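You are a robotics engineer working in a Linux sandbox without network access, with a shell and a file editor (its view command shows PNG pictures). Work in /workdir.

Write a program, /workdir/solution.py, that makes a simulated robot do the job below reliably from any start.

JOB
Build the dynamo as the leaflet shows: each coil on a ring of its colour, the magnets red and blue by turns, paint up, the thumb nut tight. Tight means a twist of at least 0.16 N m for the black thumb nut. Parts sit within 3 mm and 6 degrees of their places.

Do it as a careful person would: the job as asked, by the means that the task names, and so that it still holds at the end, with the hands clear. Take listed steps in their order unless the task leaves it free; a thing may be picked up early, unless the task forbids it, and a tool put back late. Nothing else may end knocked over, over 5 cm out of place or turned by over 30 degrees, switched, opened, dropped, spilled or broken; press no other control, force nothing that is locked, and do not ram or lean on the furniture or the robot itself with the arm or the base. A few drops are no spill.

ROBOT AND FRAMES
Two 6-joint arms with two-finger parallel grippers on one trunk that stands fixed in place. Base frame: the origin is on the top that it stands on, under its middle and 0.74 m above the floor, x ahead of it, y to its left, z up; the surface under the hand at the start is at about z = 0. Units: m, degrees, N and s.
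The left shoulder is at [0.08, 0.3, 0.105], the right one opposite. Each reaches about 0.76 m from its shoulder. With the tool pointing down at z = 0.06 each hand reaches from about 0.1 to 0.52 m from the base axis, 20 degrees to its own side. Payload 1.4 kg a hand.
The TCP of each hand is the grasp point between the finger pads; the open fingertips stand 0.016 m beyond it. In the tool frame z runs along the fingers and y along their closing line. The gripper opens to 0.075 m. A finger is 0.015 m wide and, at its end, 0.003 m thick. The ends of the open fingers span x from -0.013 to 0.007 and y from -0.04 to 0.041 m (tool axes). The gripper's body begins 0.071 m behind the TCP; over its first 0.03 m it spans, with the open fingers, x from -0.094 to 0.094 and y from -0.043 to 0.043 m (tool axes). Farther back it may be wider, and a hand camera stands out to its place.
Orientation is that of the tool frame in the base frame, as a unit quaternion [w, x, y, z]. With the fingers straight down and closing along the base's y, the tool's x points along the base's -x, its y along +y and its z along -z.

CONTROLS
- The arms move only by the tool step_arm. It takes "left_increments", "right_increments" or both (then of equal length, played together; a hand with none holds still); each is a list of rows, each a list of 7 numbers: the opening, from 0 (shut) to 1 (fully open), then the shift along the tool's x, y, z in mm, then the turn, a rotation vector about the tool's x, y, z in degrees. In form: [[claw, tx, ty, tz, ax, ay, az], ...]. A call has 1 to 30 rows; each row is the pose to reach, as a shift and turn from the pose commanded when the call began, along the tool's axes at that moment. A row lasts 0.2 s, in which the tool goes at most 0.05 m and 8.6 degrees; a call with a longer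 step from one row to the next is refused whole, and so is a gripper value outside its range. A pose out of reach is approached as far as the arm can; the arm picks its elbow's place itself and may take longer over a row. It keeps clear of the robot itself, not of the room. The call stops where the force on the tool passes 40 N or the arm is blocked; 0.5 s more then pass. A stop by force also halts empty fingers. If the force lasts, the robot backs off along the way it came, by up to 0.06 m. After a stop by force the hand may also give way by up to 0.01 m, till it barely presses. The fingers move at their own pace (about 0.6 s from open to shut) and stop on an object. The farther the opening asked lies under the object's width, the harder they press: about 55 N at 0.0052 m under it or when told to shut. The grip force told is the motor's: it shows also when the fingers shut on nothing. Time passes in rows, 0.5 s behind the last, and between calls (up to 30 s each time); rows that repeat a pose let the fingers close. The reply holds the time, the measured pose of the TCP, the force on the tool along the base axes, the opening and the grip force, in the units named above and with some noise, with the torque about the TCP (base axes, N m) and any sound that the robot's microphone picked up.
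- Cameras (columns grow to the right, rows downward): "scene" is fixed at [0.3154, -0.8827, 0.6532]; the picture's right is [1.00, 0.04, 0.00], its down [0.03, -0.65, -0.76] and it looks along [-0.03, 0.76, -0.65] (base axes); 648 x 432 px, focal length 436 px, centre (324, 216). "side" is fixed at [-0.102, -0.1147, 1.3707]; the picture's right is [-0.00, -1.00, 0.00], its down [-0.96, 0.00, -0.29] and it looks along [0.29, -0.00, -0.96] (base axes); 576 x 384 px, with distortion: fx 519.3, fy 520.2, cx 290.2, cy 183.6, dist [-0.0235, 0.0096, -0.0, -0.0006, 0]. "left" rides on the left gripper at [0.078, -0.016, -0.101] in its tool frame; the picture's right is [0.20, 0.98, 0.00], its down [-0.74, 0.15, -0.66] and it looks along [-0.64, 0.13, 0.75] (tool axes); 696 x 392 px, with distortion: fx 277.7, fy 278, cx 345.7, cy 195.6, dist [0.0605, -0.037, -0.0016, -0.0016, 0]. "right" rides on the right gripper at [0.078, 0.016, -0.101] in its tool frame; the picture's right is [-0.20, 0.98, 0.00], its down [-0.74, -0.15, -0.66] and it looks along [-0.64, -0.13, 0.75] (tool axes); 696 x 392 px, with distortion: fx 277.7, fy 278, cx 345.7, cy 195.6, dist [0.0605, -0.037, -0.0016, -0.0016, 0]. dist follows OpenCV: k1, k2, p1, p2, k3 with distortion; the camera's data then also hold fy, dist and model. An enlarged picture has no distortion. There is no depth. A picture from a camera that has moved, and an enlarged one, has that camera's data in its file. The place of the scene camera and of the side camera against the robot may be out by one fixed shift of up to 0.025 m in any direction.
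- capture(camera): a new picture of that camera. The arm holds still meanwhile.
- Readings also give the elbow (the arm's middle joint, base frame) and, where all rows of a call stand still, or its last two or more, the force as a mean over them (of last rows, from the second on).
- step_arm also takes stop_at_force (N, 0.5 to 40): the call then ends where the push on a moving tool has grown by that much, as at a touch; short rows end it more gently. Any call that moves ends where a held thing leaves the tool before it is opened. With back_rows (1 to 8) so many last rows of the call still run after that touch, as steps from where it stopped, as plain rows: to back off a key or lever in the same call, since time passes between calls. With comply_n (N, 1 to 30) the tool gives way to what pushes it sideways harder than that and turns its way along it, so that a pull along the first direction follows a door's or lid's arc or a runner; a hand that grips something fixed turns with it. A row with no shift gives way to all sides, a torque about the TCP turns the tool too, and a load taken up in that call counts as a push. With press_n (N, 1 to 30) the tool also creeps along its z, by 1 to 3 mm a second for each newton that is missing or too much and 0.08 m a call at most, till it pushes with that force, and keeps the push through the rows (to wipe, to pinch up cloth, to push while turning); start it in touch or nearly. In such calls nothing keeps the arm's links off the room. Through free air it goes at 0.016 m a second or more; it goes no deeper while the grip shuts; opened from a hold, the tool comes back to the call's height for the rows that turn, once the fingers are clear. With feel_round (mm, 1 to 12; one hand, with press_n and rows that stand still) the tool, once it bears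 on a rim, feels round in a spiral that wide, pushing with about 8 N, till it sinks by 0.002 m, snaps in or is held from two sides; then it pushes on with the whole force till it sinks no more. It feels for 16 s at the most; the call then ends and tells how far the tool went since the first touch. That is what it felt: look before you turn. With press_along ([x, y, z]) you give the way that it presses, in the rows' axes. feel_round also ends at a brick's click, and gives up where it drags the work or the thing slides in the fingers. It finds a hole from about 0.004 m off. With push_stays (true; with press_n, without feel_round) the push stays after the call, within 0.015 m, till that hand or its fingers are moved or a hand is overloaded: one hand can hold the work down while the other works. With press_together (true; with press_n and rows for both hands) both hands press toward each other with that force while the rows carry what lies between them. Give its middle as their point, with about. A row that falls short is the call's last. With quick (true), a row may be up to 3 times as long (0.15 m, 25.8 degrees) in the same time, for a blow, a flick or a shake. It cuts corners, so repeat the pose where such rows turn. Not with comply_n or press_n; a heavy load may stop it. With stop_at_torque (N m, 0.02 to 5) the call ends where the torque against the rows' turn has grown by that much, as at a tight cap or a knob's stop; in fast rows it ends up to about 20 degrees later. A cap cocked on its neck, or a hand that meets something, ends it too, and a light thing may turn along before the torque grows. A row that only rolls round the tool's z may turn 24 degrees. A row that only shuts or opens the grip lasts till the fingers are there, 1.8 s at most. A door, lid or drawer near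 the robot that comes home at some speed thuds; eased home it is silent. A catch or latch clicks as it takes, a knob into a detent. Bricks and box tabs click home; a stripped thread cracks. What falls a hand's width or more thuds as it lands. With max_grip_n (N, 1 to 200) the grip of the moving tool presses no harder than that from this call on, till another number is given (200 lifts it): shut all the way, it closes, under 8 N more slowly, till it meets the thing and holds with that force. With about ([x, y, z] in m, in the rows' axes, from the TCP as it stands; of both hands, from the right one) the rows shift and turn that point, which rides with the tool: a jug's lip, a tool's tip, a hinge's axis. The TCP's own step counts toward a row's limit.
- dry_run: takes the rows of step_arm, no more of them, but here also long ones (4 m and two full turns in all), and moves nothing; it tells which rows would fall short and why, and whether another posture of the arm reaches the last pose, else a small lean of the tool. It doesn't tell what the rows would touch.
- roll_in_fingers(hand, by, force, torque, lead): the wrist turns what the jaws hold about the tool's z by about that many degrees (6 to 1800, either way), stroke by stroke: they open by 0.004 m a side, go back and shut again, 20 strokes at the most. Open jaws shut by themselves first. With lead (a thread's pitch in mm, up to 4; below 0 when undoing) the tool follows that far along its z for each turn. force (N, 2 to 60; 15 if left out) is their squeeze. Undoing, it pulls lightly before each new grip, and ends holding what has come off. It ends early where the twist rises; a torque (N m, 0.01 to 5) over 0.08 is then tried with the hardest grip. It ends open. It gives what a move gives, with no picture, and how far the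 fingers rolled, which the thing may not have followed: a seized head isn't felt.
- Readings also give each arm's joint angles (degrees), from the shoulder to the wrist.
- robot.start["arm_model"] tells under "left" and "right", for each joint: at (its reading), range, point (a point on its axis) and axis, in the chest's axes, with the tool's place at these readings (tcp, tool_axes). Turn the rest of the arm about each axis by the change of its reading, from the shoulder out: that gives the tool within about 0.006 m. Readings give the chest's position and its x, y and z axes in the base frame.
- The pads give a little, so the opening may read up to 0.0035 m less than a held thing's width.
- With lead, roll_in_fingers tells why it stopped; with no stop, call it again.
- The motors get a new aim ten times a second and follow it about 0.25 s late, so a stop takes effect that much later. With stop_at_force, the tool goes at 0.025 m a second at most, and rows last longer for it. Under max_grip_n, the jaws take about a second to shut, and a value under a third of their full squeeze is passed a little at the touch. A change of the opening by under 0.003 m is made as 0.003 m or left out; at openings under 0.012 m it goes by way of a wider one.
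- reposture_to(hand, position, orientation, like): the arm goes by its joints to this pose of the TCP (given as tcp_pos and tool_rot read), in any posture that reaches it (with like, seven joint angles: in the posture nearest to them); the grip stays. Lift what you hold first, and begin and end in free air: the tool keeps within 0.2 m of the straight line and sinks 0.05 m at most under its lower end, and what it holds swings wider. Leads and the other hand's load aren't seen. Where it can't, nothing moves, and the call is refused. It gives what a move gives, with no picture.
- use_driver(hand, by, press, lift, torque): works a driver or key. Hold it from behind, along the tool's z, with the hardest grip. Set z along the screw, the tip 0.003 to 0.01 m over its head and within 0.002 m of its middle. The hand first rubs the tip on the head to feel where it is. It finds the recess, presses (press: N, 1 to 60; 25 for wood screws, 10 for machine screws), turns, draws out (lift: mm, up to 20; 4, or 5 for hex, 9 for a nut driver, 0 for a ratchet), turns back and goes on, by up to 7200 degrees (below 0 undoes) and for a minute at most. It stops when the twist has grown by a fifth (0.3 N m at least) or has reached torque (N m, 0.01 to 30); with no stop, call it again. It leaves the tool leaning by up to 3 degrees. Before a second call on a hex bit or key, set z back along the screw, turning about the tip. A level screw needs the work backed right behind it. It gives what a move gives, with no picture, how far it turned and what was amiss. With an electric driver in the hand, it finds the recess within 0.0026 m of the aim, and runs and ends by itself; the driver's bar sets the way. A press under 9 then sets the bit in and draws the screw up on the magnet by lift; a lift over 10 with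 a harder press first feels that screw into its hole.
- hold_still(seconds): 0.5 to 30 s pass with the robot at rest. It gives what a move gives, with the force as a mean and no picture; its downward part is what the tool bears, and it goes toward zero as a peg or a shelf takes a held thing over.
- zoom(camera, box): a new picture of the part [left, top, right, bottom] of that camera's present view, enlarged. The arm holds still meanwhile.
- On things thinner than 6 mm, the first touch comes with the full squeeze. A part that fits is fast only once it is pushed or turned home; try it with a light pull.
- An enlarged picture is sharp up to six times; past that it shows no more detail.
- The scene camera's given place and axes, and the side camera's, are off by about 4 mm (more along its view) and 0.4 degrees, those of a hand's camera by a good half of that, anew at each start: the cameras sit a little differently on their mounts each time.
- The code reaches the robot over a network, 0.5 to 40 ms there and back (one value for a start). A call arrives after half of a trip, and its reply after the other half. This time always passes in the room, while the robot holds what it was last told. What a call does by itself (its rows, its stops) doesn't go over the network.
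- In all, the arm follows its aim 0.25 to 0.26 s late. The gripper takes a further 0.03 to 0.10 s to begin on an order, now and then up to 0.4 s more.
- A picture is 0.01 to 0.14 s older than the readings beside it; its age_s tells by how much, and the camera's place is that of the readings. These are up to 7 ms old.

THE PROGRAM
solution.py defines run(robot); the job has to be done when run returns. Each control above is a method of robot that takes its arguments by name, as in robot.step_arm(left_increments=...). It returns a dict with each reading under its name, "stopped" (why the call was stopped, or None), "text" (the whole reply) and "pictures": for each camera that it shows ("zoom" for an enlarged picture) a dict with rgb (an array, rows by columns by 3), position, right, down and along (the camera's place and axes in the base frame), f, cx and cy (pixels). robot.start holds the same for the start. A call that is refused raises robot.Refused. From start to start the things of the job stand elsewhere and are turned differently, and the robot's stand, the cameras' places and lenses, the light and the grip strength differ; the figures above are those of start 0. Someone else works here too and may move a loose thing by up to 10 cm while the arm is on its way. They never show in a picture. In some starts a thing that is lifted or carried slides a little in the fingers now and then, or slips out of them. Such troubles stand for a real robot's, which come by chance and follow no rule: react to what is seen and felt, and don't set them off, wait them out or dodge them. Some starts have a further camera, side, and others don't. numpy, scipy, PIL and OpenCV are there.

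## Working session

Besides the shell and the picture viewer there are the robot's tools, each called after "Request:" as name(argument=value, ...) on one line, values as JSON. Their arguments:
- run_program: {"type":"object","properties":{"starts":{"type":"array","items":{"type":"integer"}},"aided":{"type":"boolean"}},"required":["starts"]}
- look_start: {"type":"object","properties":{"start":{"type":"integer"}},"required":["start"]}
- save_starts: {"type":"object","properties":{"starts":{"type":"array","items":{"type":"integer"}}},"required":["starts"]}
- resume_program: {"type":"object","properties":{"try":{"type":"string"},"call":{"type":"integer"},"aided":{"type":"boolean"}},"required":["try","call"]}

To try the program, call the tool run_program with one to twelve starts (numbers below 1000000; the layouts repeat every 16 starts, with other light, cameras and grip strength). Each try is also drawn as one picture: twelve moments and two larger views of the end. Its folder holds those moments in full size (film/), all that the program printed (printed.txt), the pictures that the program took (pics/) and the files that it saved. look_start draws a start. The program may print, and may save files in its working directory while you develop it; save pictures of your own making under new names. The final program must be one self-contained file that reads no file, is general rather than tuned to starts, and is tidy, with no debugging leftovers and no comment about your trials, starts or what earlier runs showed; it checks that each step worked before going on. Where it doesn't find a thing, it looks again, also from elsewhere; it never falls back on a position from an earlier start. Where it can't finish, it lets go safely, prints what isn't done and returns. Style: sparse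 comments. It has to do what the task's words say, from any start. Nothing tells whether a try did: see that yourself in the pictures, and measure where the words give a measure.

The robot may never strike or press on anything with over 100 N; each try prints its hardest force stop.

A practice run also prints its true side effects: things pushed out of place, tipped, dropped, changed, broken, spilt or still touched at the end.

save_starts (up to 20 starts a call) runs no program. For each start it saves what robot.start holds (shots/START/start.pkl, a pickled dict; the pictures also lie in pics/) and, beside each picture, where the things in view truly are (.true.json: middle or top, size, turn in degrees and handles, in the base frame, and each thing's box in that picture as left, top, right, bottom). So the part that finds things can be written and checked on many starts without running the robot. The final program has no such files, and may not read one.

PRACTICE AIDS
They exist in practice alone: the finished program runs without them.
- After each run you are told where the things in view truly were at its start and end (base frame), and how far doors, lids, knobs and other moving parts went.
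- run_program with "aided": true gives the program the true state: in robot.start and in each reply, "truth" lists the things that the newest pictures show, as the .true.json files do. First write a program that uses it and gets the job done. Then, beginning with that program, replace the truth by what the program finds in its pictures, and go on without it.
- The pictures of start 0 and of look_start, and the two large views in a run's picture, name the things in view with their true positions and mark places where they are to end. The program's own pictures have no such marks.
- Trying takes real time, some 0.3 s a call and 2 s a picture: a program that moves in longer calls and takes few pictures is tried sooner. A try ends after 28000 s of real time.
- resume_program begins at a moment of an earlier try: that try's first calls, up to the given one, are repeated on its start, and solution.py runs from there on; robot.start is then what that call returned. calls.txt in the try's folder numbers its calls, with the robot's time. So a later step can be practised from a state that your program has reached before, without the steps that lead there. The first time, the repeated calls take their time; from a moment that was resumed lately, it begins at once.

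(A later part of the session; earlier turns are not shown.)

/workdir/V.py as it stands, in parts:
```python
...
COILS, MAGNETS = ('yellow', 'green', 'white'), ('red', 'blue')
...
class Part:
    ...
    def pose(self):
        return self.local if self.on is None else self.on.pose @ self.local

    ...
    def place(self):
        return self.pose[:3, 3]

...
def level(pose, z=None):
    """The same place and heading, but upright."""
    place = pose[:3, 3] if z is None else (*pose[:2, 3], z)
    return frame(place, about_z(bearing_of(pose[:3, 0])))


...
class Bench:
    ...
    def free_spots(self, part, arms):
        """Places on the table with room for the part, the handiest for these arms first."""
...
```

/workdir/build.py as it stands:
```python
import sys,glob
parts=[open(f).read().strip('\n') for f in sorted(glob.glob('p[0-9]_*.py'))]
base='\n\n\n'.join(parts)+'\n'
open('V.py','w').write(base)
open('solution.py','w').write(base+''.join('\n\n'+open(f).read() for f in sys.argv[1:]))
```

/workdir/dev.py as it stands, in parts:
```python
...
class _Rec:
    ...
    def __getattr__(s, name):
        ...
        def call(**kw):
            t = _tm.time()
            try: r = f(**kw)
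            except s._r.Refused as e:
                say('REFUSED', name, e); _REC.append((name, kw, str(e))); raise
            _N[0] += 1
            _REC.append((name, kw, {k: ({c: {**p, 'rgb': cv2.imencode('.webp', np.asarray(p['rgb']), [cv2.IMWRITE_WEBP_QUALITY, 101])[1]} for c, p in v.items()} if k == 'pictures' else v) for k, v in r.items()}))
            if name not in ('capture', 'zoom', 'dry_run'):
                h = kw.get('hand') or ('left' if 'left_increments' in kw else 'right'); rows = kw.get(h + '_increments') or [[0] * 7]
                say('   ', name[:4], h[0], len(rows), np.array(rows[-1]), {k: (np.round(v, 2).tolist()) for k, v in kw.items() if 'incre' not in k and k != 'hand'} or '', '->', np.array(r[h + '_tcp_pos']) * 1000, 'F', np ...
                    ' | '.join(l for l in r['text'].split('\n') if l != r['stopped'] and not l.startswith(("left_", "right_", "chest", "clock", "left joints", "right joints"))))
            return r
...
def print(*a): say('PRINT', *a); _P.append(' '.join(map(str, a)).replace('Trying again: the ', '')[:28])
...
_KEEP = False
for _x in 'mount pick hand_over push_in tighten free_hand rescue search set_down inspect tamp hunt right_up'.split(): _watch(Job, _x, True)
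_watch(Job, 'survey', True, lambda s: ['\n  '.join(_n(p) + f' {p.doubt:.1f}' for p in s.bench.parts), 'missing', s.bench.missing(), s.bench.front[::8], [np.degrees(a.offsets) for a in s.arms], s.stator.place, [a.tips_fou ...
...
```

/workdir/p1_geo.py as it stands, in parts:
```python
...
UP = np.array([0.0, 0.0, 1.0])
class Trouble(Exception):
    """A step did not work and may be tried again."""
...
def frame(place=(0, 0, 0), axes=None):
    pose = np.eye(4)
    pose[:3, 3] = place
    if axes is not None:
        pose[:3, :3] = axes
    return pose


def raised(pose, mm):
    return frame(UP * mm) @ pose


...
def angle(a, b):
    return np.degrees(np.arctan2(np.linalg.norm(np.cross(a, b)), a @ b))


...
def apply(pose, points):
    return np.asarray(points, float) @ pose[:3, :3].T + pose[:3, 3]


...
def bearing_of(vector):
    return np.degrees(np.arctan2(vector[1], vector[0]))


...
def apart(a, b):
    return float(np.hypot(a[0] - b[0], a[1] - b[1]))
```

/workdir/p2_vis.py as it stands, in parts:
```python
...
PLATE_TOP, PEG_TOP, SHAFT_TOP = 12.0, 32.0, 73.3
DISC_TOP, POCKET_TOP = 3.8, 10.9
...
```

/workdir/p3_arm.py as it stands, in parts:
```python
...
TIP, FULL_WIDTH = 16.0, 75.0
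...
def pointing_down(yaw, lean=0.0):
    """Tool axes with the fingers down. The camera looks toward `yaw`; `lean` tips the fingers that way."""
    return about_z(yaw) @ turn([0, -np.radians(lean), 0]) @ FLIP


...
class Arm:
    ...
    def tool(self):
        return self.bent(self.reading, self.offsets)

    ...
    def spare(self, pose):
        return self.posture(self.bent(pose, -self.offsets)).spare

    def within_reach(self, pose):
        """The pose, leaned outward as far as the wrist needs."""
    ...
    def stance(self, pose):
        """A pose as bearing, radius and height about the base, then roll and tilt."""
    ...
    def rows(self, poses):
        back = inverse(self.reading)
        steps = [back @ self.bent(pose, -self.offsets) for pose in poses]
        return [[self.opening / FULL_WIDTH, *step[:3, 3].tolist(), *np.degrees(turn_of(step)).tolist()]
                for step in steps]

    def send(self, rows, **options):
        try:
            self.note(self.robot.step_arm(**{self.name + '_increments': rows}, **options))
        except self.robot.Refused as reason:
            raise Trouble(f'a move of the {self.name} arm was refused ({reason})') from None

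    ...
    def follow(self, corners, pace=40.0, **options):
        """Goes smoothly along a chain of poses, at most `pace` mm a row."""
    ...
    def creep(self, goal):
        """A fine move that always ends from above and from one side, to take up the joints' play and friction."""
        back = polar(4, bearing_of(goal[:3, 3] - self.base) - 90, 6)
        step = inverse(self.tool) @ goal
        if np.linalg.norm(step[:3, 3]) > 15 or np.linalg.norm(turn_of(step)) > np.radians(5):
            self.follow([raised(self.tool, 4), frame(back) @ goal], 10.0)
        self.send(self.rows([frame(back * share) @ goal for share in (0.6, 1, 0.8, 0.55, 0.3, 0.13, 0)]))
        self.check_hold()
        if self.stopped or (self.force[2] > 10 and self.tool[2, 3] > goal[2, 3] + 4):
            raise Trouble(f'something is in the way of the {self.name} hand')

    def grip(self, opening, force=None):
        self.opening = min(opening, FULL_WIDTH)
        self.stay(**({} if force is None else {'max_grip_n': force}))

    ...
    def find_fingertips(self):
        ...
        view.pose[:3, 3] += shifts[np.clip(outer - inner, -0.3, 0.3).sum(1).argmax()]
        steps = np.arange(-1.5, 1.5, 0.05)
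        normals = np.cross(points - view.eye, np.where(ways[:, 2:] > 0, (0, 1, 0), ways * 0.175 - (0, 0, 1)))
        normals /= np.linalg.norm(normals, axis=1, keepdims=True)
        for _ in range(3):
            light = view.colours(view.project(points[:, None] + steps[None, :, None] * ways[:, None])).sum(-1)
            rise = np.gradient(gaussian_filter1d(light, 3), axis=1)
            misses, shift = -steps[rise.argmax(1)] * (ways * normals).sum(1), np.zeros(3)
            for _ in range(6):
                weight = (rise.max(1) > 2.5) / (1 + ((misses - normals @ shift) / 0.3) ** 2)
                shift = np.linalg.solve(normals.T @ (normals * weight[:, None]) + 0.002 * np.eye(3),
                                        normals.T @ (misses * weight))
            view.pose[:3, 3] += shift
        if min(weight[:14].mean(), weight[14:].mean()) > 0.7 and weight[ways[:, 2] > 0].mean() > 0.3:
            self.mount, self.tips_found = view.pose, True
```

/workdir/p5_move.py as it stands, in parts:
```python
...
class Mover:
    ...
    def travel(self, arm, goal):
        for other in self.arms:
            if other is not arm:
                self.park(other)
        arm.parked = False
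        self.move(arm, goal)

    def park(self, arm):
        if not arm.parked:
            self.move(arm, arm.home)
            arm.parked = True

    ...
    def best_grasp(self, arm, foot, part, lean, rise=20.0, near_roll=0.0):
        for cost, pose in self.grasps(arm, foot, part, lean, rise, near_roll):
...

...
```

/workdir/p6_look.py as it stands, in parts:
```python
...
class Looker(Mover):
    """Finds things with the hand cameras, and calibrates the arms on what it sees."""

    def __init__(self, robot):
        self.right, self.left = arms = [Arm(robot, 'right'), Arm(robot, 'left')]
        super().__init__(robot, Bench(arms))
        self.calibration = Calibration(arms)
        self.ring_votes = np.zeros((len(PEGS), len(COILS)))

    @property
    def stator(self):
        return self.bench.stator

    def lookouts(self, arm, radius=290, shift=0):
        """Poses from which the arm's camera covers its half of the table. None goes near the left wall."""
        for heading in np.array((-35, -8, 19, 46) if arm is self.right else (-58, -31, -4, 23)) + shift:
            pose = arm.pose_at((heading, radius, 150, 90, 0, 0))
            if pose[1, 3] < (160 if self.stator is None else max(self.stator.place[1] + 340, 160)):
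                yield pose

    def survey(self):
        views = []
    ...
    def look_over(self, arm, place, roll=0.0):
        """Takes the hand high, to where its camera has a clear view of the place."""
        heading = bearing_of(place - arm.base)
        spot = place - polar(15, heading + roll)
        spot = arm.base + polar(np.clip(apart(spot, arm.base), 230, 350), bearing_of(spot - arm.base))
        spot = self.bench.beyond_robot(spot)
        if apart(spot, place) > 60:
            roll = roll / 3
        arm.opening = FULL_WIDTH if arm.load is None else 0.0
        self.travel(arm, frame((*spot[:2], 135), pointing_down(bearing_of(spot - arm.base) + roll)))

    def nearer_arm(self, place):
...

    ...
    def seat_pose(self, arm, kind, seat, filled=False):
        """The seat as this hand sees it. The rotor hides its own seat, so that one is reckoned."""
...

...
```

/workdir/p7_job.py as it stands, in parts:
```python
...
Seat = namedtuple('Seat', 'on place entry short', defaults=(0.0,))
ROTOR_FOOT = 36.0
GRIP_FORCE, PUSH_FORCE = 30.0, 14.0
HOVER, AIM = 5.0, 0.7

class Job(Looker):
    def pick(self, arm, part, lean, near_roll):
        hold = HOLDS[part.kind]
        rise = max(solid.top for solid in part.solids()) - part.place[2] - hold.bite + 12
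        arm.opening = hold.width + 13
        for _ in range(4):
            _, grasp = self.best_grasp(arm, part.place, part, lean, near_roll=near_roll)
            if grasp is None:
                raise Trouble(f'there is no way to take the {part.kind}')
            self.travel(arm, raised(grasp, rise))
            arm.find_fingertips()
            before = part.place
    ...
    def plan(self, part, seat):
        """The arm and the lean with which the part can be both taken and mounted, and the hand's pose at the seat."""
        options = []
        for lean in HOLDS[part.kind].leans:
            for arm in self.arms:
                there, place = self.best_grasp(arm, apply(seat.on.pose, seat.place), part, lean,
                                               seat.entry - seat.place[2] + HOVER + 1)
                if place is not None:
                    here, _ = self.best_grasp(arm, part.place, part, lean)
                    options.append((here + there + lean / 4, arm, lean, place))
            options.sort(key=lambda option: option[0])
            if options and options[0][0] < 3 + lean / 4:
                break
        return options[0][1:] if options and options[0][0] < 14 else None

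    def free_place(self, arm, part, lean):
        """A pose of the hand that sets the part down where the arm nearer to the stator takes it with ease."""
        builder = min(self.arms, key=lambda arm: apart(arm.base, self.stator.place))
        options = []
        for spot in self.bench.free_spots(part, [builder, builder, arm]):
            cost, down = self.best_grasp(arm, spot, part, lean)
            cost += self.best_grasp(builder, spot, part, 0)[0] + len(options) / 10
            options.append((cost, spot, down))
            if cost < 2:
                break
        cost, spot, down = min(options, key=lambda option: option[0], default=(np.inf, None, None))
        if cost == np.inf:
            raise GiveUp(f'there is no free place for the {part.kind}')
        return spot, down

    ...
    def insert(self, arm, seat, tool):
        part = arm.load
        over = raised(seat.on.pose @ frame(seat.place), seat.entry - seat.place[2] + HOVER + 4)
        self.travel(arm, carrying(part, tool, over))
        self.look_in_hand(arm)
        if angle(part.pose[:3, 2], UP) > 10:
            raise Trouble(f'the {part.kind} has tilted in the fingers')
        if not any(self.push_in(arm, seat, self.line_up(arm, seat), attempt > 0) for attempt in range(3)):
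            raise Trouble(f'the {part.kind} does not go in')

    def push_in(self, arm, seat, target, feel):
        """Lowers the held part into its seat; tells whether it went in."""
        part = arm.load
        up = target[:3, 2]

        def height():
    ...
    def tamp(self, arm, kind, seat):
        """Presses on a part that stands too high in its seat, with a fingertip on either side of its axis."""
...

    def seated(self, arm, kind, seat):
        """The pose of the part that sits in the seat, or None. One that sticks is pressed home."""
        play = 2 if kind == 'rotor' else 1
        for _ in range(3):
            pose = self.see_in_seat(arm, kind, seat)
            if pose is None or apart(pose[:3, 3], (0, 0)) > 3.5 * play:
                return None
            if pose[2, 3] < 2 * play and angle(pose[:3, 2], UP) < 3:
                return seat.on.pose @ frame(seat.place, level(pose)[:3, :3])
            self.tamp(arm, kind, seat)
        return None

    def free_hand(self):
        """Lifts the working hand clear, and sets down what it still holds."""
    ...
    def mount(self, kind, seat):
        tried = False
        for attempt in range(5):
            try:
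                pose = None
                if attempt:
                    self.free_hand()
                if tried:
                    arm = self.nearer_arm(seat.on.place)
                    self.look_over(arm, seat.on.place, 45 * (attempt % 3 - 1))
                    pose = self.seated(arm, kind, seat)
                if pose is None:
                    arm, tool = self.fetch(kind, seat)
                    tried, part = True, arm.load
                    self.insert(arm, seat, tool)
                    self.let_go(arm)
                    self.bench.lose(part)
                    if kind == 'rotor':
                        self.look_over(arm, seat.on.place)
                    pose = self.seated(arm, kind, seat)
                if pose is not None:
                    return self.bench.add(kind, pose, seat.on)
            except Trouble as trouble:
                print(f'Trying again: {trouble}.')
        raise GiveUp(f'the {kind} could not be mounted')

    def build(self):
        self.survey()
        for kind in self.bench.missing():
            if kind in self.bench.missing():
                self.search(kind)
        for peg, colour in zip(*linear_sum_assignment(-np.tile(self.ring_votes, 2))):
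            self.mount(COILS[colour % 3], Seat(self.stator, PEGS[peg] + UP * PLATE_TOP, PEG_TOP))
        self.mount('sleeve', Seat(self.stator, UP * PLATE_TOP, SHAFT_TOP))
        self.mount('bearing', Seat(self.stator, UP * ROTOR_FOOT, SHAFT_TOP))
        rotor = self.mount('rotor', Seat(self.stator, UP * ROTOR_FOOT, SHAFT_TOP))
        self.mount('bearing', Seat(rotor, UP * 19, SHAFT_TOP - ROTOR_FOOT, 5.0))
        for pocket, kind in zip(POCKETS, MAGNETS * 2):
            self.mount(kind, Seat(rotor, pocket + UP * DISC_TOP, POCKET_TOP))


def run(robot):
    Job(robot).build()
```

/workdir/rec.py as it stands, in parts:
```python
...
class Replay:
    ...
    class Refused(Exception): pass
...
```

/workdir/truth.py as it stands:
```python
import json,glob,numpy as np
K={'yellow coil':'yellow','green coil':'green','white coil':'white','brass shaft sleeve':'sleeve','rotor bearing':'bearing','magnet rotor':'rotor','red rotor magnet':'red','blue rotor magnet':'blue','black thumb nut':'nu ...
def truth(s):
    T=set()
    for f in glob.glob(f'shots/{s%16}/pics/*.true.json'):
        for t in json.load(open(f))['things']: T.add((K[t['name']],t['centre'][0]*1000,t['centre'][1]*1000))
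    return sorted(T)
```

```bash
cd /workdir && export OMP_NUM_THREADS=1 && python3 - <<'E'
def sub(f,a,b):
    s=open(f).read(); assert a in s,(f,a); open(f,'w').write(s.replace(a,b))
sub('p3_arm.py','''        if self.stopped or (self.force[2] > 10 and self.tool[2, 3] > goal[2, 3] + 4):''','''        if self.stopped or self.force[2] > 14:''')
sub('p3_arm.py','''    def grip(self, opening''','''    def twist(self, centre, roll, step=7.5, **options):
        """Rolls the upright hand about a point."""
        start = self.stance(self.tool)[3]
        rolls = np.linspace(start, roll, int(abs(roll - start) / step) + 2)[1:]
        self.send(self.rows([self.upright(centre, each) for each in rolls]), **options)

    def upright(self, place, roll):
        return frame(place, pointing_down(bearing_of(place - self.base) + roll))

    def roll_range(self, place):
        rolls = [roll for roll in range(-80, 81, 5) if self.spare(self.upright(place, roll)) > 2.5]
        if len(rolls) < 5:
            raise Trouble(f'the {self.name} wrist has no room to turn')
        return rolls[0], rolls[-1]

    def grip(self, opening''')
sub('p6_look.py',"self.travel(arm, frame((*spot[:2], 135), pointing_down(bearing_of(spot - arm.base) + roll)))","self.travel(arm, arm.upright(np.array([*spot[:2], 135]), roll))")
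sub('p7_job.py','''ROTOR_FOOT = 36.0
''','''ROTOR_FOOT, NUT_FOOT = 36.0, 64.0
PITCH, SNUG, TIGHT = 1.5, 0.08, 0.25
''')
sub('p7_job.py','''class Job(Looker):
''','''class Job(Looker):
    nut_tight = False

''')
sub('p7_job.py','''            raise Trouble(f'the {part.kind} does not go in')
''','''            raise Trouble(f'the {part.kind} does not go in')
        if part.kind == 'nut':
            # Back and then forward on the shaft's end, so that the thread catches before the fingers open.
            centre = arm.tool[:3, 3]
            for roll in arm.roll_range(centre)[::-1]:
                arm.twist(centre, roll)
''')
sub('p7_job.py','''    def seated(self, arm, kind, seat):''','''    def screw_down(self, arm, seat, height):
        """Runs the nut down in quick, light strokes, then tightens it slowly with a hard grip."""
        lift = UP * (TIP + 6)
        centre = apply(seat.on.pose, seat.place) + lift
        low, high = arm.roll_range(centre)
        arm.opening = 43.0
        self.travel(arm, arm.upright(centre + UP * 20, np.clip(arm.stance(arm.tool)[3], low, high)))
        to_go, snug = (height + 3) / PITCH * 360, False
        while to_go > -500:
            slow = snug or to_go <= 0
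            first = min(high, 20) if slow else high
            arm.twist(np.append(centre[:2], arm.tool[2, 3]), first)
            centre = self.seat_pose(arm, 'nut', seat, True)[:3, 3] + lift
            arm.follow([arm.upright(centre, first)], 10.0, stop_at_force=PUSH_FORCE)
            arm.grip(0.0, 60 if slow else 10)
            if abs(arm.width - 31) > 3.5:
                raise Trouble('the nut is not on the shaft')
            last = max(low, first - 42) if slow else low
            arm.twist(centre, last, 1.5 if slow else 7.5, stop_at_torque=TIGHT if slow else SNUG)
            snug = any(word in (arm.stopped or '') for word in ('torque', 'twist'))
            to_go -= max(first - arm.stance(arm.tool)[3], 20)
            arm.grip(43.0)
            if snug and slow:
                self.nut_tight = True
                break
        arm.follow([arm.within_reach(raised(arm.tool, 32))], 20.0)
        if not self.nut_tight:
            raise Trouble('the nut does not get tight')

    def seated(self, arm, kind, seat):''')
sub('p7_job.py','''            if pose[2, 3] < 2 * play and angle(pose[:3, 2], UP) < 3:
                return seat.on.pose @ frame(seat.place, level(pose)[:3, :3])
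            self.tamp(arm, kind, seat)
''','''            if pose[2, 3] < 2 * play and angle(pose[:3, 2], UP) < 3 and (kind != 'nut' or self.nut_tight):
                return seat.on.pose @ frame(seat.place, level(pose)[:3, :3])
            if kind == 'nut':
                self.screw_down(arm, seat, pose[2, 3])
            else:
                self.tamp(arm, kind, seat)
''')
sub('p7_job.py','''            self.mount(kind, Seat(rotor, pocket + UP * DISC_TOP, POCKET_TOP))


def run(robot):
    Job(robot).build()
''','''            self.mount(kind, Seat(rotor, pocket + UP * DISC_TOP, POCKET_TOP))
        self.mount('nut', Seat(rotor, UP * (NUT_FOOT - ROTOR_FOOT), SHAFT_TOP - ROTOR_FOOT, 7.6))

    def clear_hands(self):
        for _ in range(3):
            try:
                if any(arm.load is not None for arm in self.arms):
                    self.free_hand()
                for arm in self.arms:
                    self.park(arm)
                return
            except (Trouble, GiveUp) as trouble:
                print(f'While clearing the hands: {trouble}.')


def run(robot):
    job = Job(robot)
    try:
        job.build()
        print('The dynamo is built.')
    except (GiveUp, Trouble) as reason:
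        print(f'Not finished: {reason}.')
    job.clear_hands()
''')
sub('dev.py',"'mount pick hand_over push_in tighten","'mount pick hand_over push_in screw_down tighten")
sub('dev.py',"""r[h + '_grip_width'] * 1000, 't',""","""r[h + '_grip_width'] * 1000, *(('T', np.array(r[h + '_wrist_torque'])) if 'stop_at_torque' in kw or kw.get('max_grip_n') in (10, 60) else ()), 't',""")
E
cat > x_short.py <<'E'
_mount = Job.mount
def _m(self, kind, seat):
    if kind in COILS and abs(seat.place[1]) > 1 or kind == 'blue': return
    return _mount(self, kind, seat)
Job.mount = _m
E
cat fake.py | head -70
```

```text
# kinematic stand-in (no pictures) to catch coding errors in planning
from V import *
import V,pickle,sys,time
from truth import truth
np.set_printoptions(precision=1,suppress=True,linewidth=200)
class Fake:
    def __init__(s,n): s.start=pickle.load(open(f'shots/{n}/start.pkl','rb')); s.r=dict(s.start); s.rows=0
    def step_arm(s,**k):
        h='left' if 'left_increments' in k else 'right'; rows=np.array(k[h+'_increments']); assert len(rows)<=30
        w,x,y,z=s.r[h+'_tool_rot']; T=frame(np.array(s.r[h+'_tcp_pos'])*1000,Rotation.from_quat([x,y,z,w]).as_matrix()); prev=np.eye(4)
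        for r in rows:
            P=frame(r[1:4],turn(np.radians(r[4:]))); D=inverse(prev)@P; prev=P
            assert np.linalg.norm(D[:3,3])<50 and np.degrees(np.linalg.norm(turn_of(D)))<8.6 and 0<=r[0]<=1
        T=T@P; q=Rotation.from_matrix(T[:3,:3]).as_quat(); s.r=dict(s.r); s.rows+=len(rows)+2.5
        s.r[h+'_tcp_pos']=T[:3,3]/1000; s.r[h+'_tool_rot']=[q[3],*q[:3]]; s.r[h+'_grip_width']=max(r[0]*.075,s.held); return s.r
    held=0
    def dry_run(s,**k): return {'text':''}
    def roll_in_fingers(s,**k): return s.r
STAT={2:(253,40),8:(303,-10),9:(253,-110),13:(303,-10)}
for n in map(int,sys.argv[1:]):
    R=Fake(n); J=Job(R); T=truth(n); t0=time.time()
    if n==1: T.append(('white',286,-57))
    S=[t[1:] for t in T if t[0]=='stator'] or [STAT[n]]
    J.bench.stator=Part('stator',frame((*S[0],0))); J.bench.parts=[Part(k,frame((x,y,0))) for k,x,y in T if k in STOCK]
    L=[t for t in T if t[0]=='leaflet']; J.bench.front[abs(MAP_Y-(L[0][2] if L else S[0][1]))<235]=L[0][1]-90 if L else S[0][0]+225
    J.survey=lambda:None; J.ring_votes=np.eye(3)[[1,2,0,1,2,0]]; J.right.tips_found=J.left.tips_found=True
    def cl(a,p): R.held=HOLDS[p.kind].width/1000; return True
    J.close_look=cl; J.look_in_hand=lambda a:None; J.sight=lambda a,p,*r:p.pose; J.see_in_seat=lambda *a:np.eye(4)
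    out=[]; pk=J.pick
    def pick(a,p,lean,roll): out.append(f'{p.kind[:3]}:{a.name[0]}{lean}'); pk(a,p,lean,roll)
    J.pick=pick
    try: J.build()
    except (GiveUp,Trouble) as e: out.append(repr(e))
    print(n,S[0],f'{time.time()-t0:.0f}s sim {R.rows*.2:.0f}s',' '.join(out))
```

```bash
cd /workdir && export OMP_NUM_THREADS=1 && python3 - <<'E'
s=open('fake.py').read()
s=s.replace("max(r[0]*.075,s.held); return s.r","max(r[0]*.075,s.held); s.n+='stop_at_torque' in k; s.r['stopped']='torque' if 'stop_at_torque' in k and s.n>13 else None; return s.r").replace("    held=0\n","    held=n=0\n    class Refused(Exception): pass\n").replace("try: J.build()","try: J.build(); J.clear_hands()")
open('fake.py','w').write(s)
E
python3 build.py; (python3 fake.py 0 1 2 4 5 & python3 fake.py 8 9 15 13 14; wait) 2>&1 | cut -c1-260
```

```text
8 (303, -10) 4s sim 408s gre:l0 whi:l0 yel:l0 gre:l0 whi:l0 yel:l0 sle:l0 bea:r0 rot:r0 bea:l0 red:r0 blu:l0 red:r0 blu:r0 nut:r0
9 (253, -110) 4s sim 402s gre:r0 whi:r0 yel:l0 gre:l0 whi:r0 yel:l16 sle:r0 bea:r0 rot:r0 bea:r0 red:r0 blu:r0 red:r0 blu:r0 nut:r0
15 (303.0, -10.0) 4s sim 406s gre:l0 whi:l0 yel:l0 gre:l0 whi:l0 yel:l0 sle:r0 bea:l0 rot:r0 bea:l0 red:r0 blu:r0 red:r0 blu:r0 nut:r0
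13 (303, -10) 4s sim 398s gre:l0 whi:l0 yel:l0 gre:l0 whi:l0 yel:l0 sle:l0 bea:l0 rot:r0 bea:l0 red:r0 blu:r0 red:r0 blu:r0 nut:r0
14 (303.0, -10.0) 4s sim 408s gre:l0 whi:l0 yel:l0 gre:l0 whi:l0 yel:l0 sle:r0 bea:l0 rot:r0 bea:l0 red:r0 blu:r0 red:r0 blu:r0 nut:r0
0 (303.0, -110.0) 4s sim 411s gre:r0 whi:r0 yel:r0 gre:l0 whi:l16 yel:r0 sle:l16 bea:r0 rot:r0 bea:l0 bea:r0 red:r0 blu:r0 red:r0 blu:r0 nut:r0
1 (303.0, -210.0) 4s sim 440s gre:r0 whi:r0 yel:r0 gre:l0 gre:r0 whi:r0 yel:r16 sle:r0 bea:l0 bea:r0 rot:r0 bea:l0 bea:r0 red:r0 blu:r0 red:r0 blu:r0 nut:r0
2 (253, 40) 4s sim 408s gre:r0 whi:l0 yel:l0 gre:l0 whi:l0 yel:l0 sle:l0 bea:l0 rot:r0 bea:l0 red:l0 blu:r0 red:r0 blu:r0 nut:r0
Trying again: the right wrist has no room to turn.
4 (303.0, 90.0) 5s sim 432s gre:l0 whi:l0 yel:l0 gre:l0 whi:l0 yel:l0 sle:l0 bea:l0 rot:r16 bea:l-32 bea:l0 red:l0 blu:r0 blu:l0 red:l0 blu:r0 nut:r0
Trying again: the right wrist has no room to turn.
5 (303.0, 90.0) 4s sim 409s gre:l0 whi:l0 yel:l0 gre:l0 whi:l0 yel:l0 sle:l0 bea:l0 rot:r16 bea:l0 red:l0 blu:l0 red:l0 blu:r0 nut:r0
```

```bash
cd /workdir && export OMP_NUM_THREADS=1 && python3 - <<'E'
def sub(f,a,b):
    s=open(f).read(); assert a in s,(f,a); open(f,'w').write(s.replace(a,b))
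sub('p7_job.py','''            for arm in self.arms:
                there, place''','''            for arm in self.arms:
                if part.kind == 'nut' and arm is not self.builder and apart(arm.base, seat.on.place) > 395:
                    continue
                there, place''')
sub('p7_job.py','''        builder = min(self.arms, key=lambda arm: apart(arm.base, self.stator.place))
        options = []
        for spot in self.bench.free_spots(part, [builder, builder, arm]):
            cost, down = self.best_grasp(arm, spot, part, lean)
            cost += self.best_grasp(builder,''','''        options = []
        for spot in self.bench.free_spots(part, [self.builder, self.builder, arm]):
            cost, down = self.best_grasp(arm, spot, part, lean)
            cost += self.best_grasp(self.builder,''')
sub('p7_job.py',"arm = self.nearer_arm(seat.on.place)","arm = self.builder")
sub('p7_job.py',"range(5):\n            try:\n                pose","range(6):\n            try:\n                pose")
sub('p6_look.py','''    def lookouts(''','''    @property
    def builder(self):
        return min(self.arms, key=lambda arm: apart(arm.base, self.stator.place))

    def lookouts(''')
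E
python3 build.py; python3 fake.py 4 5 2 | cut -c1-260; python3 build.py dev.py x_short.py
```

```text
4 (303.0, 90.0) 5s sim 440s gre:l0 whi:l0 yel:l0 gre:l0 whi:l0 yel:l0 sle:l0 bea:l0 rot:r16 bea:l-32 bea:l0 red:l0 blu:r0 blu:l0 red:l0 blu:r0 nut:r0 nut:l0
5 (303.0, 90.0) 4s sim 417s gre:l0 whi:l0 yel:l0 gre:l0 whi:l0 yel:l0 sle:l0 bea:l0 rot:r16 bea:l0 red:l0 blu:l0 red:l0 blu:r0 nut:r0 nut:l0
2 (253, 40) 4s sim 408s gre:r0 whi:l0 yel:l0 gre:l0 whi:l0 yel:l0 sle:l0 bea:l0 rot:r0 bea:l0 red:l0 blu:r0 red:r0 blu:r0 nut:r0
```

```bash
cd /workdir && python3 build.py dev.py
```

```text
(no output)
```

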